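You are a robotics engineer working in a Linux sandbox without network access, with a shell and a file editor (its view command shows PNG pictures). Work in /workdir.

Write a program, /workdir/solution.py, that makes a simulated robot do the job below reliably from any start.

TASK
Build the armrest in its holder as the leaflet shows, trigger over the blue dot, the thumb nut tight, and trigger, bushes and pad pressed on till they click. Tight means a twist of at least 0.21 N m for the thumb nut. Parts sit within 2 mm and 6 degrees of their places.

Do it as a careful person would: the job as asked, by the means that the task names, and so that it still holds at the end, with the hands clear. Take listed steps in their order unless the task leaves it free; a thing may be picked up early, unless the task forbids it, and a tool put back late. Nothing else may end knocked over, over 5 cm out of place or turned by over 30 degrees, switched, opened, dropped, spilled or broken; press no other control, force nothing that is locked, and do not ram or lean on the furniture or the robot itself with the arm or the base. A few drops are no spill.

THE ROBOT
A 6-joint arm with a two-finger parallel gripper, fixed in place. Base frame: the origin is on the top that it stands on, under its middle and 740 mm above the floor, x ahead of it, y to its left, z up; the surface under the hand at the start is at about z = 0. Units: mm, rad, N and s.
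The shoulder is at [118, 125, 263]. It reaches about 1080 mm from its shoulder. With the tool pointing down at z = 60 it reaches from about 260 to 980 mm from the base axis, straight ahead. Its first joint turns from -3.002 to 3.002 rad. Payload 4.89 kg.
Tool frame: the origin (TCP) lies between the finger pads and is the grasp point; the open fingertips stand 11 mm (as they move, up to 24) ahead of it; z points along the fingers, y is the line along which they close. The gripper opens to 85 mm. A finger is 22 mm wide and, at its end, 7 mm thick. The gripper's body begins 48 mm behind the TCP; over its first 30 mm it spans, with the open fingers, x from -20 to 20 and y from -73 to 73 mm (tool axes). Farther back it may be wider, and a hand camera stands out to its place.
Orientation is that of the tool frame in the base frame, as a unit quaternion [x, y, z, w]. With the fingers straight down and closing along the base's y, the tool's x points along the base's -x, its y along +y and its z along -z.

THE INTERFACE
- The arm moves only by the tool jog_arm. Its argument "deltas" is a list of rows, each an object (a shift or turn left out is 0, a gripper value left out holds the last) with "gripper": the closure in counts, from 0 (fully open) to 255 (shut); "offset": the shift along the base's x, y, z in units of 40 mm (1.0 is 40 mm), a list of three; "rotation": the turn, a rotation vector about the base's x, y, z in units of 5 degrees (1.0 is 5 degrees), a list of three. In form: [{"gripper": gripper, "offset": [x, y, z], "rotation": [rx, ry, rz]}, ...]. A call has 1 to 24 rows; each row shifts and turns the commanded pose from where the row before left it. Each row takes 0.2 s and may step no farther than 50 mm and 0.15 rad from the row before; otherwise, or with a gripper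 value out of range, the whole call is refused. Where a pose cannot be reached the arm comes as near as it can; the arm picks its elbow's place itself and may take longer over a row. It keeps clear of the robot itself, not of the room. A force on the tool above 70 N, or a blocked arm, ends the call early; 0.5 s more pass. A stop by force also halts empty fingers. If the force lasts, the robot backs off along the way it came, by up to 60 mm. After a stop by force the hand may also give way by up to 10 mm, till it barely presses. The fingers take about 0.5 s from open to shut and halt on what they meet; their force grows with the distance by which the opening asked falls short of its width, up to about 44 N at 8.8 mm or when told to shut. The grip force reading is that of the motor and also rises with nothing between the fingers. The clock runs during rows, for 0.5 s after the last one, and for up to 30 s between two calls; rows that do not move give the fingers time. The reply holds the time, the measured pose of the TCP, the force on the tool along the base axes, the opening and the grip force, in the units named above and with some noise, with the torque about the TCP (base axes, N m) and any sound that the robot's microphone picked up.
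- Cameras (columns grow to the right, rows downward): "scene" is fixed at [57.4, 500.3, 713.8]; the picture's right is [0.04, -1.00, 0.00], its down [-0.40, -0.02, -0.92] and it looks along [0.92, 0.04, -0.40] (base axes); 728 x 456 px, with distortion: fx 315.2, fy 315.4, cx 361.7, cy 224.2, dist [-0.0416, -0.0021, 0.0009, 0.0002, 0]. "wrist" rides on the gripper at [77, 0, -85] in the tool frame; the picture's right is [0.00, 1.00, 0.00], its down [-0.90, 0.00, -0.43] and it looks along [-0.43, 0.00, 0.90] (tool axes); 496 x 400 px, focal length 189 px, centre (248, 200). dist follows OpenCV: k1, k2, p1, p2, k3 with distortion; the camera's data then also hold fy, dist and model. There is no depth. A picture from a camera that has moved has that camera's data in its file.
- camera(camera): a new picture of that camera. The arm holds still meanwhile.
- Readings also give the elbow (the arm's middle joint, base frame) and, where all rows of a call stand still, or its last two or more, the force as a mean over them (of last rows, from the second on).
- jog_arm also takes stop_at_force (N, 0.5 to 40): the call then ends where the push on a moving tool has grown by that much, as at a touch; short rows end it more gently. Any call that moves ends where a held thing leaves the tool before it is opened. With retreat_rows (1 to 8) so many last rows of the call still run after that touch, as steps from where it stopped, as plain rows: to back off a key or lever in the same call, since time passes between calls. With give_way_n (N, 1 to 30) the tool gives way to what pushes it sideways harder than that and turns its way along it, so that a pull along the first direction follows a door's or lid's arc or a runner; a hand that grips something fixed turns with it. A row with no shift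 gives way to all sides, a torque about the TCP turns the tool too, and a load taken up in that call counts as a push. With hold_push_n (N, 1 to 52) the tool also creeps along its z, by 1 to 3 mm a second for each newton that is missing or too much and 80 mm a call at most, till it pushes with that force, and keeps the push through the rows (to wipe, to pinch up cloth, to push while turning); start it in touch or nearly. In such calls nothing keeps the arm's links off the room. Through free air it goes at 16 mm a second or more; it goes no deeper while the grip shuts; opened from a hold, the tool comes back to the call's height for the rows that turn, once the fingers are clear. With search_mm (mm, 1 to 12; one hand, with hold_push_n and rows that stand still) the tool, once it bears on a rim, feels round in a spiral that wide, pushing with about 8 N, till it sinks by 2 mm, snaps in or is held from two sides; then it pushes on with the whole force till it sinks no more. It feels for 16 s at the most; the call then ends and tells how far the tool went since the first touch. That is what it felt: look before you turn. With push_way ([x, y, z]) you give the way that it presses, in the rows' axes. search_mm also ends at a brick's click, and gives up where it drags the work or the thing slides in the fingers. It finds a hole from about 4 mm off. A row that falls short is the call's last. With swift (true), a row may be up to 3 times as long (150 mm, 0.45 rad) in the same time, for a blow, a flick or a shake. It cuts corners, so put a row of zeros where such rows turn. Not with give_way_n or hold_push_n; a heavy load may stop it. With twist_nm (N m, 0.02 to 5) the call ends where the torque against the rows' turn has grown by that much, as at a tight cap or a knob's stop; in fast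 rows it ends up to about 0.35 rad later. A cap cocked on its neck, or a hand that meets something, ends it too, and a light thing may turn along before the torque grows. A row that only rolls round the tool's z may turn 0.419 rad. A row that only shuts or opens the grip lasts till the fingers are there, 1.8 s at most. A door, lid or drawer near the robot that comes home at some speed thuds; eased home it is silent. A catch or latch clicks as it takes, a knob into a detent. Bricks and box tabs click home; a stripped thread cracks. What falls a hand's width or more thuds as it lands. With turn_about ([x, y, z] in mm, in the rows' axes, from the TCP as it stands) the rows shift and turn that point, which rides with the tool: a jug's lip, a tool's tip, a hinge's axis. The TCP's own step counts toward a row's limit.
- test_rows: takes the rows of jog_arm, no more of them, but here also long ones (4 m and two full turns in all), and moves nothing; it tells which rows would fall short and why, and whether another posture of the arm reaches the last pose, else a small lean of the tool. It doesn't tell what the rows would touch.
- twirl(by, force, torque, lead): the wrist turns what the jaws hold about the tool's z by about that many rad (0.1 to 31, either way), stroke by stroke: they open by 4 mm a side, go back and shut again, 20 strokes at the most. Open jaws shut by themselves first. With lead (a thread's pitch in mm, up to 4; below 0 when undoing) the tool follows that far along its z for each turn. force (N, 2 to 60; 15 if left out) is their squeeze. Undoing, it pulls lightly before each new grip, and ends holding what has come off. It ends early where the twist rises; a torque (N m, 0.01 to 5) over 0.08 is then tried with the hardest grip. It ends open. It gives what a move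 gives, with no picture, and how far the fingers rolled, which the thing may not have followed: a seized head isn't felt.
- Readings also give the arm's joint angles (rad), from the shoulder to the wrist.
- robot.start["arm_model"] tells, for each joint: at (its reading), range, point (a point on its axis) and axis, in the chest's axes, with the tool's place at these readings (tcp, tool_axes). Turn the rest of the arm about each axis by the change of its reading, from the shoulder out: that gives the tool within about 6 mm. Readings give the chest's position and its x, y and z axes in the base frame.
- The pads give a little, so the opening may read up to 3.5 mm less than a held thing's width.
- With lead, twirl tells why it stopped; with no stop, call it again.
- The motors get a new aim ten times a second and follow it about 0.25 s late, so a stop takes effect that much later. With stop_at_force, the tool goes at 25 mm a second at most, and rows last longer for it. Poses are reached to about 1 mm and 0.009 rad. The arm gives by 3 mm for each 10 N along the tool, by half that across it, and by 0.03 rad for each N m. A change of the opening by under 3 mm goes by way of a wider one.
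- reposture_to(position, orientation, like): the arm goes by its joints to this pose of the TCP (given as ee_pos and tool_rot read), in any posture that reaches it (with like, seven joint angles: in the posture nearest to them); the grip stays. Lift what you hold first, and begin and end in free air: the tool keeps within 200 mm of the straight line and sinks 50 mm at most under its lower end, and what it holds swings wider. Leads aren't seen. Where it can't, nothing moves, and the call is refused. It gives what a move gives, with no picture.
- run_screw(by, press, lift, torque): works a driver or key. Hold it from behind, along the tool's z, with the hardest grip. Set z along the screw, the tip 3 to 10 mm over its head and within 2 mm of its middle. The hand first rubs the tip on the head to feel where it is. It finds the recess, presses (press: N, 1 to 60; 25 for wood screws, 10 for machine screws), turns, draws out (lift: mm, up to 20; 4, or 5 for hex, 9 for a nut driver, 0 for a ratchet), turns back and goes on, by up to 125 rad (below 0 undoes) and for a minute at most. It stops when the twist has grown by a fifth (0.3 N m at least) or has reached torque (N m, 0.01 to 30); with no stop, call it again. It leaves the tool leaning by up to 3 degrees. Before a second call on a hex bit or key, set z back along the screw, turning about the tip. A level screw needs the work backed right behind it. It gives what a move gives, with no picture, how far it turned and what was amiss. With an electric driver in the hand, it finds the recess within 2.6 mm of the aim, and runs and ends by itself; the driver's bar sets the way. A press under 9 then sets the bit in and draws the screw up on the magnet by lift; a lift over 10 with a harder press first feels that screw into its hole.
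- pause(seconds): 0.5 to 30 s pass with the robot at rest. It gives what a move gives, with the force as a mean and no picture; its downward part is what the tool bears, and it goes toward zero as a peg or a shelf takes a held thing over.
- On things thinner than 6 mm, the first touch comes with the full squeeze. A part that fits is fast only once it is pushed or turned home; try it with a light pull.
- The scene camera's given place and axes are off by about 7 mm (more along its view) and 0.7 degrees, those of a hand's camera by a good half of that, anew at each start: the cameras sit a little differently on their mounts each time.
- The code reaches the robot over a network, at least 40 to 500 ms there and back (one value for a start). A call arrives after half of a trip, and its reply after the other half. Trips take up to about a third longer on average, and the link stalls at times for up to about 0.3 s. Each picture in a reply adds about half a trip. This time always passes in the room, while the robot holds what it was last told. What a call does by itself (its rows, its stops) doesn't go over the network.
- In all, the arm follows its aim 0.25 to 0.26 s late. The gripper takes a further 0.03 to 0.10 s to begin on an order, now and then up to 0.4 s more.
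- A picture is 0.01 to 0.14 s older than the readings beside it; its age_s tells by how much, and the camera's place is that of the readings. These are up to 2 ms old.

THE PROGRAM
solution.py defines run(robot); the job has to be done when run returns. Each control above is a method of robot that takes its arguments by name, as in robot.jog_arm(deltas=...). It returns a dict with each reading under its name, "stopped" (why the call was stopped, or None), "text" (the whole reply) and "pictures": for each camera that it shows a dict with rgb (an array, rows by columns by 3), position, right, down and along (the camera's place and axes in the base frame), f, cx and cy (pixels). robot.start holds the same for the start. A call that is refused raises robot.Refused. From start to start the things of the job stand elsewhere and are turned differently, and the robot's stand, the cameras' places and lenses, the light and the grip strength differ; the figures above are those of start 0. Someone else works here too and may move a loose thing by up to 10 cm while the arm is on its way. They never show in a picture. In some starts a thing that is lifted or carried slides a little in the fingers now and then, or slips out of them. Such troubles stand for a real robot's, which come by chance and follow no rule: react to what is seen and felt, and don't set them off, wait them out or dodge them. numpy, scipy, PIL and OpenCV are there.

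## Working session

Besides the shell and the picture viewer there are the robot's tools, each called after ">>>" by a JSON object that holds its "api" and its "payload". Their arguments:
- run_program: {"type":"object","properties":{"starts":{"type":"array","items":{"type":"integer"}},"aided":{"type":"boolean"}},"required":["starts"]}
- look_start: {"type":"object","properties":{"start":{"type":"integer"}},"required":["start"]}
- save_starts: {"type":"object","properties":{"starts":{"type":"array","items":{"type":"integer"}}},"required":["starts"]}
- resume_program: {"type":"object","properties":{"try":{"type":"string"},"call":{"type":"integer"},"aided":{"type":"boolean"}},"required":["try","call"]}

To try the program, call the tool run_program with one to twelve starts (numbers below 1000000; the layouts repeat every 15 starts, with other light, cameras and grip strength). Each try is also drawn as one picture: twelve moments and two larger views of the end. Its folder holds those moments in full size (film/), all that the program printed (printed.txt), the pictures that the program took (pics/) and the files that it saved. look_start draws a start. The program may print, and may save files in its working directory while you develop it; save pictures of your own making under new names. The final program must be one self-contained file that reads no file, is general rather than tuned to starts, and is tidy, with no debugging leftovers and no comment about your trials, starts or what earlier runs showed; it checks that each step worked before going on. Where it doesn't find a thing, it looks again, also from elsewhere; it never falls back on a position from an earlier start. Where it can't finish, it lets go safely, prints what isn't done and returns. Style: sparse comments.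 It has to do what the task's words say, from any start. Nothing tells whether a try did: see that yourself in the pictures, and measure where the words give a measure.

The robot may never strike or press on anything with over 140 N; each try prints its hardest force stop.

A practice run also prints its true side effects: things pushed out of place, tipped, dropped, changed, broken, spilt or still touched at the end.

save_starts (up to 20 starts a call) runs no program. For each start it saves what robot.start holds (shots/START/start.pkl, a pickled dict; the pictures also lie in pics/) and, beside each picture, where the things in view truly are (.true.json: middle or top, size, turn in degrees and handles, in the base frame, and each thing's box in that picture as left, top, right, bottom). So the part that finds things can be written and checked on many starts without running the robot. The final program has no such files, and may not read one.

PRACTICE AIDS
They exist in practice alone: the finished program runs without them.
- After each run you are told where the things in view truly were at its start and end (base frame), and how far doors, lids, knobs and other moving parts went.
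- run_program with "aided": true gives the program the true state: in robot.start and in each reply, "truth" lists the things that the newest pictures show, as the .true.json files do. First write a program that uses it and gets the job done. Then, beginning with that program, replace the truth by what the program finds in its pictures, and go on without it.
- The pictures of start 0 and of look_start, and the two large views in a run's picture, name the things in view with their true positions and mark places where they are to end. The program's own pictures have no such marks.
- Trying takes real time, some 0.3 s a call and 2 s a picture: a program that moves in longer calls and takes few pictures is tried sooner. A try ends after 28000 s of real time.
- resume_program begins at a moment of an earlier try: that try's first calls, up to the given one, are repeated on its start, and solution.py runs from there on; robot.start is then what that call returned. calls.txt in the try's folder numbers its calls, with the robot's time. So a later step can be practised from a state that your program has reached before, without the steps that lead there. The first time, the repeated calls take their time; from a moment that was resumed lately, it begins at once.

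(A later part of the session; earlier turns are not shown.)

```bash
cd /workdir; cat src/e_find.py
```

```text
# ---------------------------------------------------------------- finding things

def seen_at(view, image, points):
    """A picture's values where it shows these points, and whether it shows them."""
    pixels = view.project(points)
    shown = view.shows(pixels)
    at = np.where(shown[..., None], pixels + 0.5, 0).astype(int)
    return image[at[..., 1], at[..., 0]], shown


class Table:
    """The rectangle of the green table top, as far as the pictures show it."""

    def __init__(self, views):
        x, y = np.meshgrid(np.arange(-600, 1800, 8.0), np.arange(-1500, 1500, 8.0))
        points, votes = np.dstack([x, y, 0 * x]), np.zeros(x.shape)
        for view in views:
            solid = ndimage.binary_opening(view.green, np.ones((5, 5)))
            values, shown = seen_at(view, solid, points)
            votes += shown * (values - 0.45)
        green = ndimage.binary_opening(votes > 0, iterations=2)
        labels, count = ndimage.label(ndimage.binary_closing(green, iterations=3))
        sizes = np.bincount(labels[green], minlength=count + 1)[1:]
        if not count or sizes.max() < 500:
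            raise Setback("the table is not in sight")
        keep = np.isin(labels, 1 + np.flatnonzero(sizes > 0.15 * sizes.max()))
        centre, size, angle = cv2.minAreaRect(points[keep][:, :2].astype(np.float32))
        self.pose, self.half = pose([*centre, 0], turn(Z * angle * DEG)), np.array(size) / 2

    def inset(self, points):
        """How far inside the table's outline each point lies."""
        return (self.half - np.abs(apply(inverse(self.pose), points)[..., :2])).min(-1)

    def grid(self, spacing):
        xs, ys = (np.arange(-int(h / spacing), int(h / spacing) + 1) * spacing for h in self.half)
        return apply(self.pose, at_height(np.array(list(itertools.product(xs, ys))), 0))

    def walls(self, views):
        """Planes beyond those edges of the table where no floor shows and the robot does not stand."""
        planes = []
        for axis, side in itertools.product((0, 1), (1, -1)):
            out, along = side * self.pose[:3, axis], self.pose[:3, 1 - axis]
            edge = self.pose[:3, 3] + out * self.half[axis]
            strip = np.array([edge + out * d + along * t * self.half[1 - axis]
                              for d in (90, 130, 170) for t in np.linspace(-0.9, 0.9, 30)])
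            dim = np.concatenate([values[shown] for values, shown in (seen_at(v, v.dim, strip) for v in views)])
            floor = len(dim) > 20 and dim.mean() > 0.4
            if not floor and (edge - SHOULDER) @ out > 200:
                planes.append([*-out, edge @ out + 15])
        return np.array(planes).reshape(-1, 4)


LIKELY, SURE = 0.45, 0.72

# Things whose outline and colour don't tell which way round they stand.
TWO_WAY = [HOLDER, PARTS_BOARD, SLEEVE_BOARD]

# Steel parts that may come to rest on other steel, where only edges tell them apart.
ALIKE_GROUND = {WASHER: [PLATE, HOLDER], COLUMN: [HOLDER]}

# How far a pixel of each of COLOURS speaks for a thing of some material.
LIKENESS = {
    "wood": [-1, 1, 0, 0.5, 0, 0, 0, -0.2, -0.2],
    "brass": [-0.4, -0.15, 1, -0.6, -0.6, -0.1, -0.2, -0.1, 0],
    "orange": [-1, -0.5, -1, 1, -1, -0.3, -0.5, -1, -1],
    "blue": [-1, -1, -1, -1, 1, -0.3, -0.5, -0.3, -1],
    "black": [-1, -1, -1, -1, -0.5, 1, 1, -0.2, -1],
    "steel": [-1, -0.7, -0.3, -0.3, -0.3, -0.2, 0.3, 1, 0.7],
    "white": [-1, -0.7, -1, -1, -1, -1, -1, 0.2, 1],
    "tin": [-1, -1, -1, -1, 1, 0, 0.3, 1, 1],
    "paper": [-1, -0.5, 0, 0, 0, 0.5, 0.8, 1, 1],
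}


def silhouette(view, thing):
    mask = np.zeros(view.hand.shape, np.uint8)
    for solid in thing.shape.solids:
        corners = apply(thing.pose, solid.corners)
        between = (corners[:, None] + np.linspace(0, 1, 9)[:, None, None, None] * (corners - corners[:, None]))
        points = between.reshape(-1, 3) if solid.radius > 100 else corners
        points = points[(points - view.eye) @ view.camera[:3, 2] > 20]
        if len(points):
            cv2.fillConvexPoly(mask, cv2.convexHull(np.round(view.project(points)).astype(np.int32)), 1)
    return cv2.dilate(mask, np.ones((3, 3), np.uint8)) > 0


def off_table(view, table):
    """The pixels whose rays miss the table."""
    u, v = np.meshgrid(*(np.arange(0, n, 4) + 1.5 - c for n, c in zip(view.size, view.centre)))
    rays = np.dstack([u, v, np.full(u.shape, view.f)]) @ view.camera[:3, :3].T
    ground = view.eye + rays * view.eye[2] / np.maximum(-rays[..., 2:], 1e-3)
    return np.kron(table.inset(ground) < 22, np.ones((4, 4), bool))[:view.size[1], :view.size[0]]


class Evidence:
    """What some pictures say for a thing of one colour, leaving out the given pixels."""

    def __init__(self, colour, views, masks):
        self.layers = []
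        for view, mask in zip(views, masks):
            values = np.array(LIKENESS[colour], np.float32)[view.colours]
            values = cv2.GaussianBlur(np.where(mask, np.minimum(values, 0) * (view.colours == 0), values), (0, 0), 0.7)
            shown = (view.hand == 0).astype(np.float32)
            lens = np.array([[view.f, 0, view.centre[0]], [0, view.f, view.centre[1]], [0, 0, 1]])
            self.layers.append((lens @ inverse(view.camera)[:3], cv2.merge([values * shown, shown])))

    def at(self, points):
        """A value from -1 to 1 for each point, with near pictures counting most."""
        count = points.size // 3
        flat = np.resize(points.astype(np.float32), (count // 256 + 1, 256, 3))
        total = np.zeros(flat.shape[:2] + (2,), np.float32)
        for matrix, image in self.layers:
            u, v, depth = cv2.split(cv2.transform(flat, matrix))
            scale = 1 / np.maximum(depth, 20)
            share = np.minimum(1.5, 300 * scale) * (depth > 20)
            total += cv2.remap(image, u * scale, v * scale, cv2.INTER_LINEAR) * cv2.merge([share, share])
        return (total[..., 0] / (total[..., 1] + 0.4)).ravel()[:count].reshape(points.shape[:-1])


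class Probe:
    """Points of a thing that must show its colour, and for some kinds points round it that must not."""

    def __init__(self, kind, T, count=45):
        thing = Thing(kind, T)
        low, high = thing.corners.min(0), thing.corners.max(0)
        steps = np.clip(np.sqrt(count * (high - low)[:2] / (high - low)[1::-1]).round(), 3, 20).astype(int)
        places = np.array(list(itertools.product(*[a + (b - a) * (np.arange(n) + 0.5) / n
                                                   for a, b, n in zip(low, high, steps)])))
        places = places + 0.7 * (places - (low + high)[:2] / 2) / steps
        bottom, top = thing.span(places)
        hit = top > bottom
        mirrors = kind.colour in ("steel", "wood", "paper")
        shares = [1.0] if mirrors else [0.2, 0.5] if kind is PLUNGER else [0.15, 1.0]
        inside = apply(inverse(T), np.vstack([np.column_stack([places[hit], (1 - k) * bottom[hit] + k * top[hit]])
                                              for k in shares]))
        around = np.zeros((0, 3))
        if kind in (RING, WASHER):
            inside = inside[norm(inside[:, :2]) > 4.5]
            around = at_height(circle(kind.shape.high[0] + 5, count=12), kind.shape.middle[2])
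        if kind is LEAFLET:
            around = np.array([[x, -108, 0] for x in range(-200, 201, 40)]
                              + [[x, y, 1.7 * (y + 96)] for x in (-225, 225) for y in (-96, -85, -74, -63)])
        share = 0.7 if len(around) else 1.0
        self.points = np.vstack([inside, around])
        self.weights = np.r_[np.full(len(inside), share / len(inside)), np.full(len(around), share - 1) / len(around)]

    def score(self, evidence, places, R):
        return evidence.at(places[:, None] + self.points @ np.swapaxes(R, -1, -2)) @ self.weights


def floors(room, kind, spots):
    """The spots at each height at which a thing of this kind might lie."""
    if kind not in PARTS:
        return spots
    tops = np.max([0 * spots[:, 2]] + [thing.span(spots)[1] for thing in room.things if thing.built_in], 0)
    on_armrest = (spots + tops[:, None] * Z)[tops > 0]
    return np.concatenate([spots + Z * lift for lift in (0, BOARD_TOP, PEG_TOP)] + [on_armrest])


def rough_poses(kind, evidence, room, centre, radius):
    """Poses from a lattice that suit the colours best, as (score, pose, probe)."""
    found, table = [], room.table
    alike = kind.reversible or kind in TWO_FACED
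    for rest in (rest for rest in kind.rests if not alike or rest[2, 2] > -0.99):
        probe, extent = Probe(kind, rest), np.ptp(apply(rest, kind.shape.corners), axis=0)
        spots = table.grid(np.clip(0.25 * extent[:2].min(), 4, 30))
        near = (norm(spots[:, :2] - centre[:2]) < radius) & ((norm(spots) < 1300) | (kind not in PARTS))
        spots = floors(room, kind, spots[near])
        lying = apply(rest, probe.points)
        values = evidence.at(spots + Z * np.median(lying[norm(lying[:, :2]) < 0.4 * extent[:2].max(), 2]))
        if kind in (RING, WASHER):
            spots = spots[values > -0.6]
            values = np.concatenate([probe.score(evidence, some + rest[:3, 3], rest[:3, :3])
                                     for some in np.array_split(spots, 1 + len(spots) // 5000)])
        best = np.argsort(-values)[:250 if extent.max() < 60 else 500]
        spots = spots[best[values[best] > -0.1]]
        upright = abs(rest[2, 2]) > 0.99
        half = (kind.symmetry == 2 or kind in TWO_WAY) and upright or alike and abs(rest[2, 2]) < 0.01
        yaws = range(0, 180 if half else 360, 10 if extent.max() > 60 else 30) if kind.symmetry or not upright else [0]
        for yaw in yaws if len(spots) else []:
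            T = pose(R=table.pose[:3, :3] @ turn(Z * yaw * DEG)) @ rest
            scores = probe.score(evidence, spots + T[:3, 3], T[:3, :3])
            if kind is LEAFLET:
                scores -= table.inset(spots[:, None] + apply(T, kind.shape.corners)).min(1) < -30
            found += [(scores[k], shifted(T, spots[k]), probe) for k in np.argsort(-scores)[:25]]
    return sorted(found, key=lambda entry: -entry[0])


def slanted_poses(kind, evidence, near):
    """The same at any slant round one place, for a part that lies across other things."""
    shape, rng, size, margin = kind.shape, np.random.default_rng(0), 81, 25
    step, cells = shape.radius / 18, np.moveaxis(np.indices([size] * 3), 0, -1)
    grid = near + step * (cells - size // 2)
    values = np.where(grid[..., 2] > -step, evidence.at(grid), -1).astype(np.float32)
    points = rng.uniform(shape.low, shape.high, (3000, 3))
    points = points[shape.contains(points)][:90]
    core, strides, inner = points.mean(0), np.array([size * size, size, 1]), np.s_[margin:-margin:2]
    spots = cells[inner, inner, inner].reshape(-1, 3) @ strides
    spots = spots[np.argsort(-ndimage.gaussian_filter(values, 2.5).ravel()[spots])[:150]]
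    found = []
    for R in Rotation.from_quat(rng.standard_normal((3000 if kind.symmetry else 300, 4))).as_matrix():
        offsets = np.round((points - core) @ R.T / step).clip(-margin, margin).astype(int) @ strides
        scores = values.ravel()[spots[:, None] + offsets].mean(1)
        found.append((scores.max(), pose(grid.reshape(-1, 3)[spots[scores.argmax()]] - R @ core, R)))
    return [(score, T, Probe(kind, T)) for score, T in sorted(found, key=lambda entry: -entry[0])[:60]]


def perched_poses(base, known, centre, radius):
    """Poses in which the washer could rest on a thing, flat or leaning on what stands there."""
    corner = base.corners.min(0) - 30
    cells = np.moveaxis(np.indices(np.ptp(base.corners, axis=0)[:2].astype(int) + 60), 0, -1)
    places = cells.reshape(-1, 2) + corner[:2]
    ground = np.max([np.where(low < base.middle[2] + 20, high, 0).clip(0)
                     for low, high in (thing.span(places) for thing in known)], 0)
    spots = np.flatnonzero((base.span(places)[1] > 0) & (norm(places - centre[:2]) < radius)
                           & (cells.sum(2).ravel() % 2 == 0))
    face, found = at_height(np.vstack([circle(11.5, count=20), circle(8.5, count=14), circle(5.5, count=8)]), 0), []
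    for tilt, heading in [(0, 0)] + list(itertools.product(range(12, 75, 12), range(0, 360, 15))):
        R = turn(Z * heading * DEG) @ turn(Y * tilt * DEG)
        points = face @ R.T
        heights = ground[spots[:, None] + np.round(points[:, :2]).astype(int) @ [cells.shape[1], 1]] - points[:, 2]
        borne = (heights > heights.max(1, keepdims=True) - 2.5) @ (points[:, :2] @ circle(1, count=8).T > -1.5)
        found.append(np.tile(pose(R=R), (borne.all(1).sum(), 1, 1)))
        found[-1][:, :3, 3] = np.column_stack([places[spots], heights.max(1)])[borne.all(1)]
    return np.concatenate(found)


def wedged_poses(holder, count=6000):
    """Random poses of the column part way into the holder's socket."""
    rng, poses = np.random.default_rng(0), np.tile(np.eye(4), (count, 1, 1))
    poses[:, :3, :3] = Rotation.from_rotvec(rng.normal(0, [6, 6, 2], (count, 3)) * DEG).as_matrix()
    poses[:, :3, 3] = rng.normal(Z * SOCKET_TOP, 1, (count, 3)) - poses[:, :3, 2] * rng.uniform(0, 32, (count, 1))
    return holder.pose @ poses


def outline_scores(shape, poses, view, known):
    """For many poses at once, how well a shape's edges lie along those in a picture that no known thing explains."""
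    dx, dy = (cv2.Sobel(view.smooth, cv2.CV_32F, *order) / 8 for order in [(1, 0), (0, 1)])
    doubled = np.dstack([(dx * dx - dy * dy).sum(2), 2 * (dx * dy).sum(2)])
    explained = view.hand.copy()
    for thing in known:
        index, points, _ = edge_points(thing, view, known)
        ends = points[:, None] + [[-2], [2]] * (thing.shape.tangents[index] @ thing.pose[:3, :3].T)[:, None]
        cv2.polylines(explained, np.round(view.project(ends)).astype(np.int32), False, 1, 2)
    strength = np.clip(np.sqrt(norm(doubled) / (view.smooth.mean(2) + 10)) / 1.3 - 0.2, 0, 1) * (explained == 0)
    image = cv2.GaussianBlur((unit(doubled) * strength[..., None]).astype(np.float32), (0, 0), 1.2)
    image[[0, -1]] = image[:, [0, -1]] = 0
    some, scores = np.s_[::1 + len(shape.points) // 100], []
    for T in np.array_split(inverse(view.camera) @ poses, 1 + len(poses) // 2000):
        points, along, n1, n2 = (v[some] @ np.swapaxes(T[:, :3, :3], 1, 2)
                                 for v in (shape.points, shape.tangents, shape.n1, shape.n2))
        points += T[:, None, :3, 3]
        front1, front2 = (np.einsum("ijk,ijk->ij", points, n) < 0 for n in (n1, n2))
        flat = points[..., :2] / np.maximum(points[..., 2:], 5)
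        u, v = np.moveaxis(along[..., :2] - flat * along[..., 2:], -1, 0)
        cosine, sine = np.moveaxis(sample(image, view.centre + view.f * flat), -1, 0)
        agreement = (cosine * (v * v - u * u) - sine * 2 * u * v) / (np.hypot(u, v) + 1e-6)
        scores.append((agreement * ((front1 != front2) | shape.sharp[some] & front1)) @ shape.weights[some])
    return np.concatenate(scores)


def polish(kind, T, probe, evidence, slanted):
    """Nudges a pose to where the colours fit best. Of parts that rest on a floor, only low ones are taken to tilt."""
    rng, middle, extent = np.random.default_rng(0), probe.points.mean(0), np.ptp(apply(T, kind.shape.corners), axis=0)
    reach, loose = np.clip(0.1 * kind.shape.radius, 2, 14), kind in PARTS
    tilt = 8 * DEG * (slanted or loose and extent[2] < 1.4 * extent[:2].min())
    mean, sigma, centre = np.zeros(6), np.array([reach, reach, 4 * loose, tilt, tilt, 7 * DEG]), apply(T, middle)
    for _ in range(7):
        steps = mean + sigma * rng.standard_normal((90, 6))
        turns = Rotation.from_rotvec(steps[:, 3:]).as_matrix() @ T[:3, :3]
        scores = probe.score(evidence, centre + steps[:, :3] - turns @ middle, turns)
        elite = steps[np.argsort(0.05 * norm(steps[:, 3:5]) - scores)[:12]]
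        mean, sigma = elite.mean(0), 0.3 * sigma + 0.8 * elite.std(0)
    return shifted(turned(T, mean[3:], centre), mean[:3])


def best_views(views, thing, count):
    worth = [view.shows(view.project(thing.corners)).mean() / norm(view.eye - thing.middle) for view in views]
    return [views[k] for k in np.argsort(worth)[::-1][:count] if worth[k] > 0]


def reaches_for(thing, views):
    """How far to look for edges in each round of a fit, in pixels."""
    scale = np.mean([view.f / norm(view.eye - thing.middle) for view in views] or [0])
    first = np.clip(scale * (40 if thing.kind is LEAFLET else 10 if thing.shape.radius > 80 else 4), 3, 12)
    return tuple(np.round(2 * np.geomspace(first, 2, 3 + (first > 5))) / 2)


def ball_vote(thing, views, others):
    """From -1 to 1: whether a plunger's ends show as they should, the ball grey and the other end brass."""
    votes, weights = [0], [1e-6]
    for view, (z, side) in itertools.product(views, [(12.8, 1), (0, -1)]):
        points = apply(thing.pose, at_height(circle(1.3, count=8), z))
        (warm, shown), ray = seen_at(view, view.warm, points), view.eye - points[0]
        hidden = any(other.hides(points, view.eye).any() for other in in_front(thing, view, others))
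        if shown.all() and not hidden and side * thing.up @ unit(ray) > 0.15:
            votes.append(side * (1 - 2 * warm.mean()))
            weights.append(side * thing.up @ unit(ray) / (ray @ ray))
    return np.average(votes, weights=weights)


class Finder:
    """Searches some pictures for one thing after another."""

    def __init__(self, views, room, ignore=()):
        self.views, self.room, self.known = views, room, []
        self.beyond = [off_table(view, room.table) for view in views]
        self.taken = [np.zeros_like(mask) for mask in self.beyond]
        self.boards = [np.zeros_like(mask) for mask in self.beyond]
        self.evidence = functools.lru_cache(1)(self.gather)
        for thing in [room.stand] + room.things:
            if thing not in ignore:
                self.explain(thing)

    def explain(self, thing):
        """Marks the pixels that a known thing accounts for."""
        self.known.append(thing)
        alike = (np.array(LIKENESS[thing.kind.colour]) > 0) | (thing.kind in BYSTANDERS + [STAND])
        for view, mask in zip(self.views, self.boards if thing.kind in BOARDS else self.taken):
            mask |= silhouette(view, thing) & alike[view.colours]
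        self.evidence.cache_clear()

    def gather(self, colour):
        grey = colour in ("black", "steel", "white", "tin")
        return Evidence(colour, self.views, [taken | beyond & grey | board & (colour == "wood") for taken, beyond, board
                                             in zip(self.taken, self.beyond, self.boards)])

    def unlikely(self, thing):
        """A penalty for a thing that floats, or is sunk into something."""
        points = apply(thing.pose, thing.shape.points)
        gaps = np.min([points[:, 2]] + [other.distance(points).clip(0 if thing.kind is COLUMN and other.kind is HOLDER
                                                                    else -25) for other in self.known], 0)
        sunk = np.mean(gaps < -1.5) * (thing.kind in (RING, WASHER))
        return (np.clip(0.03 * (abs(gaps.min()) - 4), 0, 0.3) + sunk) * (thing.kind in PARTS)

    def judge(self, kind, T):
        """Fits a thing to the edges, from a first guess, and returns it with its merit."""
        thing = Thing(kind, T)
        near = best_views(self.views, thing, 6)
        reaches = reaches_for(thing, near)
        if kind in PARTS:
            support = fit_lying(thing, near, reaches, self.known)
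        else:
            fit([thing], near, reaches, LEVEL, self.known)
            support = edge_support(thing, near, self.known)
        over = Thing(kind, thing.pose @ kind.flip)
        if kind in SLABS + [PLUNGER] and support > 0.25:
            other = fit_lying(over, near, reaches[-2:], self.known)
            lead = ball_vote(over, near, self.known) - ball_vote(thing, near, self.known) if kind is PLUNGER else 0
            likeliest(thing, [thing.pose, over.pose] if abs(lead) < 0.7 else [(over if lead > 0 else thing).pose], near,
                      self.known)
            support = max(support, other)
        if kind in TWO_FACED and over.up[2] > 0.5:
            thing = over
        T = thing.pose
        colour = Probe(kind, T).score(self.evidence(kind.colour), T[None, :3, 3], T[:3, :3])[0]
        if any(other.kind in ALIKE_GROUND.get(kind, []) and other.distance(thing.corners).min() < 3
               for other in self.known):
            colour = max(colour, 0.5)
        return thing, 0.5 * colour + support + 0.08 * (thing.up[2] > 0.9) - self.unlikely(thing)

    def best_of(self, kind, rough, tries, slanted=False):
        found, tried = [(None, 0.0)], []
        for score, T, probe in rough:
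            middle = apply(T, kind.shape.middle)
            if len(tried) >= tries or score < rough[0][0] - 0.45:
                break
            if any(norm(middle - other) < 0.5 * kind.shape.radius and angle_between(T[2, :3], R[2]) < 0.3
                   and (kind.symmetry == 0 or angle_between(T[0, :3], R[0]) < 0.6) for other, R in tried):
                continue
            tried.append((middle, T[:3, :3]))
            T = polish(kind, T, probe, self.evidence(kind.colour), slanted)
            found += [self.judge(kind, guess) for guess in ([T, T @ HALF_TURN] if kind in TWO_WAY else [T])]
        return max(found, key=lambda entry: entry[1])

    def search(self, kind, centre=np.zeros(3), radius=np.inf, tries=6):
        """The thing of this kind that the pictures bear out best, if any, and its merit."""
        evidence = self.evidence(kind.colour)
        found = [self.best_of(kind, rough_poses(kind, evidence, self.room, centre, radius), tries)]
        thing, merit = found[0]
        if kind in PARTS and 0.2 < merit < SURE + 0.1:
            found.append(self.shaken(*self.best_of(kind, slanted_poses(kind, evidence, thing.middle), 10, True)))
        for base in self.known if merit < SURE + 0.2 else []:
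            if base.kind in ALIKE_GROUND.get(kind, []):
                found += self.by_edges(kind, base, centre, radius)
        return max(found, key=lambda entry: entry[1])

    def by_edges(self, kind, base, centre, radius):
        """The best fits, with their merits, of a part that may be on or in this base."""
        poses = wedged_poses(base) if kind is COLUMN else perched_poses(base, self.known, centre, radius)
        poses, found = poses[norm(poses[:, :2, 3] - centre[:2]) < radius], []
        views = best_views(self.views, base, 4) if len(poses) else []
        scores = sum(outline_scores(kind.shape, poses, view, self.known) for view in views)
        for _ in range(6 if views else 0):
            best = poses[scores.argmax()]
            found.append(self.judge(kind, best))
            alike = angle_between(poses[:, :3, 2], best[:3, 2]) * kind.shape.radius < 4
            scores[alike & (norm(poses[:, :3, 3] - best[:3, 3]) < 4)] = -np.inf
        return found

    def shaken(self, thing, merit):
        """Fits again from random places near the best one so far, since a fit may catch on the wrong edges."""
        rng = np.random.default_rng(0)
        for _ in range(16):
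            if not 0.35 < merit < SURE + 0.15:
                break
            shift, rotation = rng.normal(0, [[0.04 * thing.shape.radius], [6 * DEG]], (2, 3))
            trial = Thing(thing.kind, shifted(turned(thing.pose, rotation, thing.middle), shift))
            near = best_views(self.views, trial, 4)
            fit([trial], near, [1.5 * reaches_for(trial, near)[0]] * 2, FREE, self.known)
            thing, merit = max((thing, merit), self.judge(thing.kind, trial.pose), key=lambda entry: entry[1])
        return thing, merit
```

```bash
cd /workdir; cat src/a_geometry.py src/b_parts.py
```

```text
"""Builds the armrest in its holder, from parts that lie about on the table.

The hand camera finds each part by its colour and fits a model of it to the edges in several
pictures. Grips and paths are planned against those models, and each part is felt into its place.
Units are mm, rad and N. A pose is a 4 x 4 matrix.
"""
import collections
import contextlib
import copy
import functools
import itertools
import re

import cv2
import numpy as np
from scipy import ndimage
from scipy.spatial import ConvexHull
from scipy.spatial.transform import Rotation

cv2.setNumThreads(1)
X, Y, Z = np.eye(3)
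DEG = np.pi / 180
HALF_TURN = np.diag([-1.0, -1.0, 1.0, 1.0])


# ---------------------------------------------------------------- geometry

def norm(v):
    return np.linalg.norm(v, axis=-1)


def unit(v):
    v = np.asarray(v, float)
    return v / (norm(v)[..., None] + 1e-12)


def turn(vector):
    return cv2.Rodrigues(np.asarray(vector, float).reshape(3, 1))[0]


def turn_of(R):
    return Rotation.from_matrix(R).as_rotvec()


def turn_between(a, b):
    axis = np.cross(a, b)
    if norm(axis) < 1e-9:
        axis = 1e-9 * unit(np.cross(a, [0.3, 0.5, 0.8]))
    return turn(unit(axis * 1e9) * np.arctan2(norm(axis), np.dot(a, b)))


def angle_between(a, b):
    return np.arccos(np.clip(np.sum(unit(a) * unit(b), -1), -1, 1))


def pose(p=(0, 0, 0), R=None):
    T = np.eye(4)
    T[:3, 3] = p
    if R is not None:
        T[:3, :3] = R
    return T


def inverse(T):
    return pose(-T[:3, 3] @ T[:3, :3], T[:3, :3].T)


def apply(T, points):
    return np.asarray(points, float) @ T[:3, :3].T + T[:3, 3]


def shifted(T, offset):
    return pose(offset) @ T


def turned(T, vector, centre):
    R = turn(vector)
    return pose(centre + R @ (T[:3, 3] - centre), R @ T[:3, :3])


def circle(radius, x=0.0, y=0.0, count=24):
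    a = (np.arange(count) + 0.5) * 2 * np.pi / count
    return np.stack([x + radius * np.cos(a), y + radius * np.sin(a)], 1)


def rectangle(length, width, x=0.0, y=0.0, radius=0.0):
    steps = np.linspace(0, np.pi / 2, 4 if radius < 10 else 6) if radius else [0.0]
    return np.array([[x + sx * (length / 2 - radius) + radius * np.cos(a + k * np.pi / 2),
                      y + sy * (width / 2 - radius) + radius * np.sin(a + k * np.pi / 2)]
                     for k, (sx, sy) in enumerate([(1, 1), (-1, 1), (-1, -1), (1, -1)]) for a in steps])


def at_height(outline, z):
    return np.column_stack([outline, np.full(len(outline), float(z))])


class Solid:
    """A convex body."""

    def __init__(self, corners, colour=None):
        self.corners = np.asarray(corners, float)
        self.colour = colour
        self.hull = ConvexHull(self.corners)
        equations = self.hull.equations
        self.planes = equations[np.unique(np.round(equations, 4) + 0.0, axis=0, return_index=True)[1]]
        self.middle = (self.corners.min(0) + self.corners.max(0)) / 2
        self.radius = norm(self.corners - self.middle).max()

    def edges(self):
        normals, found = self.hull.equations[:, :3], {}
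        for i, (triangle, others) in enumerate(zip(self.hull.simplices, self.hull.neighbors)):
            for k, j in enumerate(others):
                if i < j and normals[i] @ normals[j] < 0.99999:
                    found[tuple(sorted(np.delete(triangle, k)))] = normals[i], normals[j]
        return [(self.corners[a], self.corners[b], *found[a, b]) for a, b in sorted(found)]

    def distance(self, points):
        return (points @ self.planes[:, :3].T + self.planes[:, 3]).max(-1)

    def hides(self, points, eye):
        """Whether the body stands between the eye and each point."""
        start = points @ self.planes[:, :3].T + self.planes[:, 3] + 0.15
        rate = (eye - points) @ self.planes[:, :3].T
        t = -start / np.where(np.abs(rate) < 1e-9, 1e-9, rate)
        enter = np.where(rate <= -1e-9, t, 0).max(1)
        leave = np.where(rate > -1e-9, t, 1).min(1)
        return leave > np.maximum(enter, 0) + 1e-4


def prism(outline, bottom, top, colour=None):
    return Solid(np.vstack([at_height(outline, bottom), at_height(outline, top)]), colour)


def loft(levels, colour=None):
    return Solid(np.vstack([at_height(outline, z) for outline, z in levels]), colour)


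def mark(outline, z, up=1):
    """A closed line on a level face, such as the rim of a hole."""
    return at_height(outline, z), Z * up


class Shape:
    """Convex bodies and marks, with points along all edges that may show in a picture."""

    def __init__(self, solids, marks=(), spacing=3.0):
        self.solids = solids
        self.corners = np.vstack([s.corners for s in solids])
        self.low, self.high = self.corners.min(0), self.corners.max(0)
        self.middle = (self.low + self.high) / 2
        self.radius = norm(self.corners - self.middle).max()
        edges = [edge for s in solids for edge in s.edges()]
        for line, normal in marks:
            ends = zip(line, np.roll(line, -1, 0)) if len(line) > 2 else [line]
            edges += [(a, b, normal, normal) for a, b in ends]
        rows = []
        for a, b, n1, n2 in edges:
            count = max(1, int(round(norm(b - a) / spacing)))
            weight = min(1.0, norm(b - a) / count / spacing)
            rows += [[*(a + (b - a) * (i + 0.5) / count), *unit(b - a), *n1, *n2, weight] for i in range(count)]
        rows = np.array(rows)
        p, n1, n2 = rows[:, :3], rows[:, 6:9], rows[:, 9:12]
        square = np.abs(np.sum(n1 * n2, 1)) < 0.1
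        seam = square & ~self.contains(p + 0.1 * (n1 + n2)) & (
            self.contains(p + 0.1 * (n1 - n2)) | self.contains(p + 0.1 * (n2 - n1)))
        self.keep = ~seam
        rows = rows[self.keep]
        self.points, self.tangents, self.n1, self.n2 = (rows[:, i:i + 3] for i in (0, 3, 6, 9))
        self.weights = rows[:, 12]
        cosine = np.sum(self.n1 * self.n2, 1)
        self.sharp = (cosine < 0.8) | (cosine > 0.99999)

    def distance(self, points):
        return np.min([s.distance(points) for s in self.solids], 0)

    def contains(self, points):
        return self.distance(points) < 0

    def hides(self, points, eye):
        hidden = np.zeros(len(points), bool)
        rays = points - eye
        for s in self.solids:
            t = np.clip(rays @ (s.middle - eye) / np.sum(rays * rays, 1), 0, 1)
            near = ~hidden & (norm(eye + t[:, None] * rays - s.middle) < s.radius)
            if near.any():
                hidden[near] = s.hides(points[near], eye)
        return hidden

    def visible_edges(self, eye):
        """Indices of the edge points that the eye sees, and whether each is on an outline."""
        rays = eye - self.points
        front1, front2 = np.sum(rays * self.n1, 1) > 0, np.sum(rays * self.n2, 1) > 0
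        index = np.flatnonzero((front1 != front2) | (self.sharp & front1))
        index = index[~self.hides(self.points[index], eye)]
        return index, (front1 != front2)[index]


# ---------------------------------------------------------------- the things of the job
# A part's frame has its origin under its middle and z up, as it is built in. The holder's x
# points at the blue dot and the sleeve's x at the trigger's window.

BOARD_TOP = 12.0
PEG_TOP = 24.0
HOLDER_PLATE_TOP = 8.0
SOCKET_TOP = 40.0
HEAD_TOP = 87.0
STUD_TOP = 112.0
WINDOW_X, PLUNGER_X, PIN_X, DOT_X = 80.0, 28.0, 50.0, 47.0


def block(x0, x1, y0, y1, z0, z1, colour=None):
    return prism(rectangle(x1 - x0, y1 - y0, (x0 + x1) / 2, (y0 + y1) / 2), z0, z1, colour)


def peg(radius, x, y, z0, z1, colour=None):
    return prism(circle(radius, x, y, 12), z0, z1, colour)


def disc(radius, height, bore, colour):
    rims = [mark(circle(bore, count=16), height), mark(circle(bore, count=16), 0, -1)]
    return Shape([prism(circle(radius, count=28), 0.2, height - 0.1, colour)], rims, 2.0)


def column_shape():
    body, end = rectangle(45.6, 20.8, radius=3), rectangle(42.6, 17.8, radius=1.5)
    notches = [(np.array([[-6, 10.4 * side, z + rim], [6, 10.4 * side, z + rim]]), Y * side)
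               for side in (-1, 1) for z in range(30, 91, 10) for rim in (-1.2, 1.2)]
    return Shape([loft([(end, 0), (body, 1.5), (body, 118.5), (end, 120)], "steel")], notches)


def sleeve_shape():
    bars = [(68, 73.6, -14, 14), (86.4, 92, -14, 14), (73.6, 86.4, -14, -8.35), (73.6, 86.4, 8.35, 14)]
    solids = [prism(rectangle(57.4, 33.3, radius=4), 0, 72, "black"),
              block(-44.8, 68, -21.8, 21.8, 72, HEAD_TOP, "black"),
              peg(4, 0, 0, HEAD_TOP, STUD_TOP - 0.7, "steel")]
    solids += [block(*bar, 72, HEAD_TOP, "black") for bar in bars]
    return Shape(solids, [mark(circle(6.25, x), HEAD_TOP) for x in (-PLUNGER_X, PLUNGER_X)])


def trigger_shape():
    return Shape([prism(rectangle(11.6, 15.5), 0.3, 35, "blue"),
                  prism(rectangle(17.7, 23.5, radius=2.5), 35, 42.7, "blue")], spacing=2.0)


def plunger_shape():
    ball = loft([(circle(3.3, count=10), 12), (circle(2.3, count=10), 14), (circle(1, count=10), 15)], "steel")
    return Shape([prism(circle(5.9, count=20), 0.3, 12, "brass"), ball], spacing=1.5)


def plate_shape():
    holes = [mark(circle(r, x, count=14), z, up) for r, x in [(3.95, -PLUNGER_X), (4.55, 0), (3.95, PLUNGER_X)]
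             for z, up in [(7, 1), (0.2, -1)]]
    pins = [peg(4, x, 0, 7, 17.6, "steel") for x in (-PIN_X, PIN_X)]
    return Shape([block(-65, 65, -22, 22, 0.2, 7, "steel")] + pins, holes)


def pad_shape():
    steps = np.linspace(0, np.pi / 2, 4)
    levels = [(3 - 3 * np.sin(a), 3 - 3 * np.cos(a)) for a in steps]
    levels += [(10 - 10 * np.cos(a), 19 + 10 * np.sin(a)) for a in steps]
    body = loft([(rectangle(220 - 2 * i, 56 - 2 * i, radius=21 - i), z) for i, z in levels], "black")
    return Shape([body], [mark(rectangle(130, 30), 0, -1)], 5.0)


def holder_shape():
    solids = [block(-69.7, 69.7, -41.9, 41.9, 0.3, HOLDER_PLATE_TOP, "steel"),
              prism(rectangle(64.3, 39.3, radius=1.5), HOLDER_PLATE_TOP, SOCKET_TOP, "steel")]
    solids += [peg(4.9, x, y, HOLDER_PLATE_TOP, 10.3, "steel") for x in (-59, 59) for y in (-31.5, 31.5)]
    marks = [mark(circle(8, DOT_X), HOLDER_PLATE_TOP), mark(rectangle(49.5, 24.5), SOCKET_TOP)]
    return Shape(solids, marks, 4.0)


def parts_board_shape():
    solids = [block(-125, 125, -115, 115, 0.7, 11.5, "wood"), block(-101.5, -78.5, -93.5, -66.5, 11.5, 28, "wood")]
    for x, y, radius, shoulder, top in [(-90, -5, 7, 24, 28), (-30, -5, 8, 18, 23), (30, -5, 8, 18, 27),
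                                        (90, -5, 8, 18, 27), (90, -80, 9.5, 24, 29)]:
        solids += [peg(radius, x, y, 11.5, shoulder, "wood"), peg(3.4, x, y, shoulder, top, "wood")]
    for side in (-1, 1):
        solids += [peg(12, 30 * side, -80, 11.5, 15, "wood"),
                   block(40 * side - 5, 40 * side + 5, 60, 100, 11.5, 24, "wood")]
    return Shape(solids, spacing=6.0)


def sleeve_board_shape():
    return Shape([block(-125, 125, -110, 110, 0.7, 11.5, "wood"), block(56, 114, 43.5, 76.5, 11.5, 37, "wood")],
                 [mark(rectangle(48, 23, 85, 60), 37)], 6.0)


def leaflet_shape():
    return Shape([Solid([[x, y, z] for x in (-210, 210) for y, z in [(-96, 0), (56, 265), (60, 263), (96, 0)]],
                        "paper")], spacing=12.0)


def rest_poses(shape, symmetry, reversible):
    """The ways in which a shape can lie on the table, the upright one first."""
    volumes = [solid.hull.volume for solid in shape.solids]
    centre = np.average([solid.middle for solid in shape.solids], 0, volumes)
    hull, found = Solid(shape.corners), {}
    for plane in sorted(hull.planes, key=lambda plane: (round(plane[2], 3), -abs(plane[:2]).max())):
        down, height = plane[:3], -(centre @ plane[:3] + plane[3])
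        R = turn_between(down, -Z)
        foot = (hull.corners[np.abs(hull.corners @ down + plane[3]) < 0.05] - centre) @ R.T
        if -ConvexHull(foot[:, :2]).equations[:, 2].max() > 0.1 * height:
            x, y, z = np.round(down, 1)
            key = {0: (), 1: (x, y), 2: (abs(x), abs(y))}[symmetry] + (abs(z) if reversible else z,)
            found.setdefault(key, pose(height * Z - R @ centre, R))
    return list(found.values())


class Kind:
    """A sort of thing. Its symmetry is 1, 2 (a half turn about z) or 0 (round)."""

    def __init__(self, name, shape, symmetry, count=1, reversible=False, tumbles=True):
        self.name, self.shape, self.symmetry = name, shape, symmetry
        self.count, self.reversible = count, reversible
        self.colour = shape.solids[0].colour
        self.rests = rest_poses(shape, symmetry, reversible) if tumbles else [pose(-shape.middle * [1, 1, 0])]
        turns = np.linspace(0, 2 * np.pi, symmetry or 24, endpoint=False)
        self.flip = turned(np.eye(4), X * np.pi, shape.solids[0].middle)
        self.twins = np.array([pose(R=turn(Z * a)) @ T for T in [np.eye(4), self.flip][:1 + reversible] for a in turns])


COLUMN = Kind("column", column_shape(), 2, reversible=True)
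SLEEVE = Kind("sleeve", sleeve_shape(), 1)
TRIGGER = Kind("trigger", trigger_shape(), 2)
PLUNGER = Kind("ball plunger", plunger_shape(), 0, count=2)
RING = Kind("glide ring", disc(17.9, 4, 4.6, "white"), 0, reversible=True)
PLATE = Kind("swivel plate", plate_shape(), 2)
WASHER = Kind("washer", disc(11.8, 2.5, 4.8, "steel"), 0, reversible=True)
NUT = Kind("thumb nut", disc(14, 12, 4.6, "brass"), 0)
BUSH = Kind("pad bush", disc(14.9, 16, 4.4, "orange"), 0, count=2)
PAD = Kind("arm pad", pad_shape(), 2)
PAD.rests[-1][2, 3] -= 2.5  # on its back it sinks into its soft top
PARTS = [COLUMN, SLEEVE, TRIGGER, PLUNGER, RING, PLATE, WASHER, NUT, BUSH, PAD]
SLABS = [PLATE, PAD]
TWO_FACED = [NUT, BUSH]  # they look alike from both ends, but may catch only one way up

HOLDER = Kind("holder", holder_shape(), 1, tumbles=False)
PARTS_BOARD = Kind("parts board", parts_board_shape(), 1, tumbles=False)
SLEEVE_BOARD = Kind("sleeve board", sleeve_board_shape(), 1, tumbles=False)
BOARDS = [PARTS_BOARD, SLEEVE_BOARD]
LEAFLET = Kind("leaflet", leaflet_shape(), 1, tumbles=False)
TIN = Kind("grease tin", Shape([prism(circle(44), 0, 72, "tin")], spacing=6.0), 0, tumbles=False)
CARTON = Kind("carton", Shape([block(-70, 70, -50, 50, 0, 70, "wood")], spacing=6.0), 2, tumbles=False)
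STRAYS = [TIN, CARTON]
BYSTANDERS = [LEAFLET] + STRAYS
STAND = Kind("robot stand", Shape([block(-108, 165, -221, 128, 62, 101, "black"), peg(32, -75, -172, 101, 1200)],
                                  spacing=100.0), 1, tumbles=False)


class Thing:
    def __init__(self, kind, T):
        self.kind, self.shape, self.pose = kind, kind.shape, T
        self.built_in, self.moves, self.grips_tried = False, 0, []

    @property
    def middle(self):
        return apply(self.pose, self.shape.middle)

    @property
    def up(self):
        return self.pose[:3, 2]

    @property
    def corners(self):
        return apply(self.pose, self.shape.corners)

    def distance(self, points, within=25.0):
        """Distance of each point from the thing; exact only up to the given range."""
        result = np.full(len(points), float(within))
        local = apply(inverse(self.pose), points)
        near = np.flatnonzero(((local > self.shape.low - within) & (local < self.shape.high + within)).all(1))
        local = local[near]
        for solid in self.shape.solids if len(near) else []:
            close = norm(local - solid.middle) < solid.radius + within
            if close.any():
                result[near[close]] = np.minimum(result[near[close]], solid.distance(local[close]))
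        return result

    def span(self, places):
        """The thing's lowest and highest z over each place; the wrong way round where it is not there."""
        low, high = np.full(len(places), np.inf), np.full(len(places), -np.inf)
        for solid in self.shape.solids:
            normals = solid.planes[:, :3] @ self.pose[:3, :3].T
            rise = np.where(np.abs(normals[:, 2]) < 1e-6, 1e-6, normals[:, 2])
            z = (normals @ self.pose[:3, 3] - solid.planes[:, 3] - places[:, :2] @ normals[:, :2].T) / rise
            bottom, top = z[:, rise < 0].max(1), z[:, rise > 0].min(1)
            hit = top > bottom
            low[hit], high[hit] = np.minimum(low, bottom)[hit], np.maximum(high, top)[hit]
        return low, high

    def hides(self, points, eye):
        back = inverse(self.pose)
        return self.shape.hides(apply(back, points), apply(back, eye))
```

```bash
cd /workdir; cat src/d_vision.py; awk 'length>120{print FILENAME": "FNR": "length}' src/*.py
```

```text
# ---------------------------------------------------------------- pictures and edge fitting

COLOURS = ["table", "wood", "brass", "orange", "blue", "black", "dark", "steel", "white"]


class Lens:
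    """What has been learnt about the hand camera: its true place on the mount, and its colours."""

    def __init__(self):
        self.correction = np.eye(4)
        self.table_tint = None


def relative_tints(rgb, free, lens):
    """Greenness, warmth and brightness of each pixel on a log scale, less those of the green table."""
    red, green, blue = np.moveaxis(np.log(rgb + 4), -1, 0)
    tints = np.stack([green - (red + blue) / 2, red - blue, (red + green + blue) / 3], -1)
    some = tints[::2, ::2][free[::2, ::2]]
    some = some[(some[:, 0] > 0.075) & (np.abs(some[:, 1]) < 0.3) & (some[:, 2] > 4.2)]
    tint = lens.table_tint
    if tint is None:
        counts, greens, warms = np.histogram2d(some[:, 0], some[:, 1], (20, 30), [(0.07, 0.27), (-0.3, 0.3)])
        i, j = np.unravel_index(ndimage.gaussian_filter(counts, 1).argmax(), counts.shape)
        tint = np.array([greens[i] + 0.005, warms[j] + 0.01, 5.1])
    alike = some[(np.abs(some[:, :2] - tint[:2]) < [0.03, 0.07]).all(1)]
    if len(alike) > 1500:
        tint = lens.table_tint = np.append(np.median(alike[:, :2], 0), np.percentile(alike[:, 2], 65))
    return (tints - tint).astype(np.float32)


def colours_of(tints):
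    """Each pixel's index in COLOURS."""
    green, warm, bright = np.moveaxis(tints, -1, 0)
    yellow = green - 0.2 * warm
    tests = {"blue": (warm < -0.3) & (bright > -1.6), "black": bright < -1.6,
             "brass": (warm > 0.15) & (green > 0.02) & (yellow > -0.085), "orange": (warm > 0.6) & (yellow < -0.225),
             "wood": warm > 0.24, "dark": (bright < -0.75) & (green < -0.04), "table": green > -0.04,
             "white": (bright > 0.1) & (warm > 0.035), "steel": True}
    return np.select(list(tests.values()), [COLOURS.index(name) for name in tests]).astype(np.uint8)


def is_table(tints):
    green, warm, bright = np.moveaxis(tints, -1, 0)
    return (np.abs(green) < 0.04) & (np.abs(warm) < 0.11) & (bright > -0.7) & (bright < 0.45)


class View:
    def __init__(self, picture, lens, width):
        self.rgb, self.f, self.lens = picture["rgb"], picture["f"], lens
        self.centre = np.array([picture["cx"], picture["cy"]]) - 0.5
        self.size = np.array(self.rgb.shape[1::-1])
        axes = np.column_stack([picture["right"], picture["down"], picture["along"]])
        self.stated = pose(picture["position"], Rotation.from_matrix(axes).as_matrix())
        self.distortion = picture.get("dist")
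        self.smooth = cv2.GaussianBlur(self.rgb.astype(np.float32), (0, 0), 0.6)
        self.hand = np.zeros(self.rgb.shape[:2], np.uint8)
        if width is not None:
            self.cover_hand(width)
        tints = relative_tints(self.smooth, self.hand == 0, lens)
        self.colours, self.green = colours_of(tints), is_table(tints)
        self.dim, self.warm = tints[..., 2] < -0.6, tints[..., 1] > 0.4

    @property
    def camera(self):
        return self.stated @ self.lens.correction

    @property
    def eye(self):
        return self.camera[:3, 3]

    @property
    def tool(self):
        return self.stated @ inverse(CAMERA_MOUNT)

    def cover_hand(self, width):
        for corners in hand_outlines(width):
            pixels = np.clip(self.project(apply(self.tool, corners)), -2000, 2000)
            cv2.fillConvexPoly(self.hand, cv2.convexHull(np.round(pixels).astype(np.int32)), 1)
        calibrated = self.lens.correction[:3, 3].any()
        self.hand = cv2.dilate(self.hand, np.ones((5, 5) if calibrated else (21, 21), np.uint8))

    def project(self, points):
        local = apply(inverse(self.camera), points)
        flat = np.where(local[..., 2:] > 5, local[..., :2] / np.maximum(local[..., 2:], 5), 50.0)
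        if self.distortion is not None:
            r2 = np.minimum(np.sum(flat * flat, -1, keepdims=True), 3)
            flat = flat * (1 + self.distortion[0] * r2 + self.distortion[1] * r2 * r2)
        return self.centre + self.f * flat

    def shows(self, pixels, margin=3):
        inside = ((pixels > margin) & (pixels < self.size - 1 - margin)).all(-1)
        at = np.where(inside[..., None], pixels + 0.5, 0).astype(int)
        return inside & (self.hand[at[..., 1], at[..., 0]] == 0)


def sample(image, pixels):
    grid = pixels.reshape(-1, pixels.shape[-2], 2).astype(np.float32)
    values = cv2.remap(image, grid, None, cv2.INTER_LINEAR, borderMode=cv2.BORDER_REPLICATE)
    return values.reshape(pixels.shape[:-1] + image.shape[2:])


def in_front(thing, view, others):
    """Those of the other things that may hide some of this one."""
    eye, ray = view.eye, thing.middle - view.eye
    found = []
    for other in others:
        t = np.clip((other.middle - eye) @ ray / (ray @ ray), 0, 1)
        if other is not thing and norm(eye + t * ray - other.middle) < other.shape.radius + thing.shape.radius:
            found.append(other)
    return found


def edge_points(thing, view, others):
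    """The thing's edge points that the picture should show: index, place and whether on an outline."""
    eye = view.eye
    index, outline = thing.shape.visible_edges(apply(inverse(thing.pose), eye))
    points = apply(thing.pose, thing.shape.points[index])
    seen = view.shows(view.project(points))
    for other in in_front(thing, view, others) if seen.any() else []:
        seen[seen] = ~other.hides(points[seen], eye)
    return index[seen], points[seen], outline[seen]


def find_edges(thing, view, points, index, reach):
    """Looks across each model edge for an edge in the picture: its place, normal and strength."""
    pixels = view.project(points)
    along = unit(view.project(points + 0.5 * thing.shape.tangents[index] @ thing.pose[:3, :3].T) - pixels)
    across = along[:, ::-1] * [1, -1]
    steps = np.arange(-reach - 1, reach + 1.01, 0.5)
    line = pixels[:, None] + steps[:, None] * across[:, None]
    profile = sum(sample(view.smooth, line + k * along[:, None]) for k in (-1, 0, 1)) / 3
    slope = norm(profile[:, 2:] - profile[:, :-2]) / np.sqrt(profile.mean((1, 2)) + 10)[:, None]
    before, middle, after, steps = slope[:, :-2], slope[:, 1:-1], slope[:, 2:], steps[2:-2]
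    merit = np.minimum(middle, 2.5) * np.exp(-0.5 * (steps / (0.6 * reach)) ** 2)
    merit *= (middle >= after) & (middle > before)
    best = np.arange(len(pixels)), merit.argmax(1)
    a, b, c = before[best], middle[best], after[best]
    offset = steps[best[1]] + np.clip(0.25 * (a - c) / np.minimum(a - 2 * b + c, -1e-6), -0.25, 0.25)
    return pixels + offset[:, None] * across, across, np.clip(b / 1.3 - 0.2, 0, 1) * (merit[best] > 0)


class Match:
    """Edges of one thing as found in one picture."""

    def __init__(self, thing, view, others, reach):
        self.thing, self.view = thing, view
        self.index, points, self.outline = edge_points(thing, view, others)
        self.count = len(points)
        if self.count:
            self.pixels, self.normals, self.strength = find_edges(thing, view, points, self.index, reach)
            self.share = thing.shape.weights[self.index]

    def misfit(self):
        """Pixel errors, and their slopes by a move of the thing and by one of the camera."""
        points, camera = apply(self.thing.pose, self.thing.shape.points[self.index]), self.view.camera
        local = apply(inverse(camera), points)
        errors = np.sum((self.pixels - self.view.project(points)) * self.normals, 1)
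        depth = np.maximum(local[:, 2:], 5)
        pull = np.column_stack([self.normals, -np.sum(self.normals * local[:, :2] / depth, 1)]) * self.view.f / depth
        world = pull @ camera[:3, :3].T
        return (errors, np.hstack([world, np.cross(points - self.thing.middle, world)]),
                -np.hstack([pull, np.cross(local, pull)]))


def stiffness(shifts, turns, axes=np.eye(3)):
    """How firmly a fit keeps to its first guess, from spreads in mm and degrees about these axes."""
    K = np.zeros((6, 6))
    K[:3, :3] = axes @ np.diag(1 / np.square(shifts)) @ axes.T
    K[3:, 3:] = axes @ np.diag(1 / np.square(np.array(turns) * DEG)) @ axes.T
    return K


FREE = stiffness([10, 10, 10], [15, 15, 15])
UNTILTED = stiffness([10, 10, 10], [0.01, 0.01, 15])
LEVEL = stiffness([10, 10, 0.01], [0.01, 0.01, 15])
FLOORS = np.array([0, HOLDER_PLATE_TOP, BOARD_TOP, PEG_TOP])


def fit(things, views, reaches, prior=FREE, others=(), lens=None):
    """Moves the things till their edges lie on those of the pictures; given a lens, the camera too."""
    first = [(thing.middle, thing.pose[:3, :3]) for thing in things]
    size = 6 * len(things) + 6
    for reach in reaches:
        matches = [[Match(thing, view, others, reach) for view in views] for thing in things]
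        for _ in range(2):
            H, g = np.zeros((size, size)), np.zeros(size)
            H[-6:, -6:] = stiffness([2, 2, 2], [0.3, 0.3, 0.3]) * (1 if lens else 1e12)
            for i, thing in enumerate(things):
                own = np.r_[6 * i:6 * i + 6]
                both = np.r_[own, size - 6:size]
                H[np.ix_(own, own)] += prior
                g[own] -= prior @ np.r_[thing.middle - first[i][0], turn_of(thing.pose[:3, :3] @ first[i][1].T)]
                for match in (m for m in matches[i] if m.count):
                    errors, by_thing, by_camera = match.misfit()
                    J = np.hstack([by_thing, by_camera])
                    weights = match.strength * match.share / (1 + (errors / (0.25 * reach)) ** 2)
                    H[np.ix_(both, both)] += J.T @ (J * weights[:, None])
                    g[both] += J.T @ (errors * weights)
            step = np.linalg.solve(H, g).reshape(-1, 6)
            for thing, change in zip(things, step):
                thing.pose = shifted(turned(thing.pose, change[3:], thing.middle), change[:3])
            if lens:
                lens.correction = lens.correction @ pose(step[-1, :3], turn(step[-1, 3:]))


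def edge_tally(thing, views, others):
    """How many of the thing's edge points the pictures bear out, and how many they should show."""
    found = total = 0.0
    for match in (Match(thing, view, others, 2.5) for view in views):
        if match.count:
            found += np.sum(match.share * match.strength * np.exp(-0.5 * (match.misfit()[0] / 0.7) ** 2))
            total += match.share.sum()
    return found, total


def edge_support(thing, views, others):
    found, total = edge_tally(thing, views, others)
    return found / (total + 8)


def likeliest(thing, poses, views, others):
    """Gives the thing that one of the poses which accounts for the most edges."""
    surplus = []
    for thing.pose in poses:
        found, total = edge_tally(thing, views, others)
        surplus.append(found - 0.3 * total)
    thing.pose = poses[np.argmax(surplus)]


def laid_flat(kind, T):
    """The nearest pose in which a thing could lie on a level floor, and the height of that floor."""
    twin, rest = max(itertools.product(kind.twins, kind.rests),
                     key=lambda pair: round((T @ pair[0])[2, :3] @ pair[1][2, :3], 6))
    T = T @ twin
    if kind.symmetry == 0 and abs(rest[2, 2]) < 0.99:
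        T = T @ pose(R=turn(Z * (np.arctan2(T[2, 1], T[2, 0]) - np.arctan2(rest[2, 1], rest[2, 0]))))
    T = turned(T, turn_of(turn_between(T[:3, :3] @ rest[2, :3], Z)), apply(T, kind.shape.middle))
    return T, T[2, 3] - rest[2, 3]


def fit_lying(thing, views, reaches, others, doubt=0.04):
    """Fits a loose thing and returns the support. It is taken to lie flat unless a tilt fits clearly better."""
    first, kind = thing.pose, thing.kind
    fit([thing], views, reaches, FREE, others)
    found = [(edge_support(thing, views, others) - doubt, thing.pose)]
    for T in (thing.pose, first):
        thing.pose = laid_flat(kind, T)[0]
        fit([thing], views, reaches[-3:], UNTILTED, others)
        gaps = FLOORS - laid_flat(kind, thing.pose)[1]
        if np.abs(gaps).min() < 3:
            thing.pose = shifted(thing.pose, Z * gaps[np.abs(gaps).argmin()])
            fit([thing], views, reaches[-1:], LEVEL, others)
        found.append((edge_support(thing, views, others), thing.pose))
        if found[-1][0] > max(0.5, found[0][0]):
            break
    support, thing.pose = max(found, key=lambda entry: entry[0])
    return support
src/c_arm.py: 212: 122
src/g_grips.py: 85: 124
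src/h_worker.py: 169: 121
src/i_job.py: 72: 123
```

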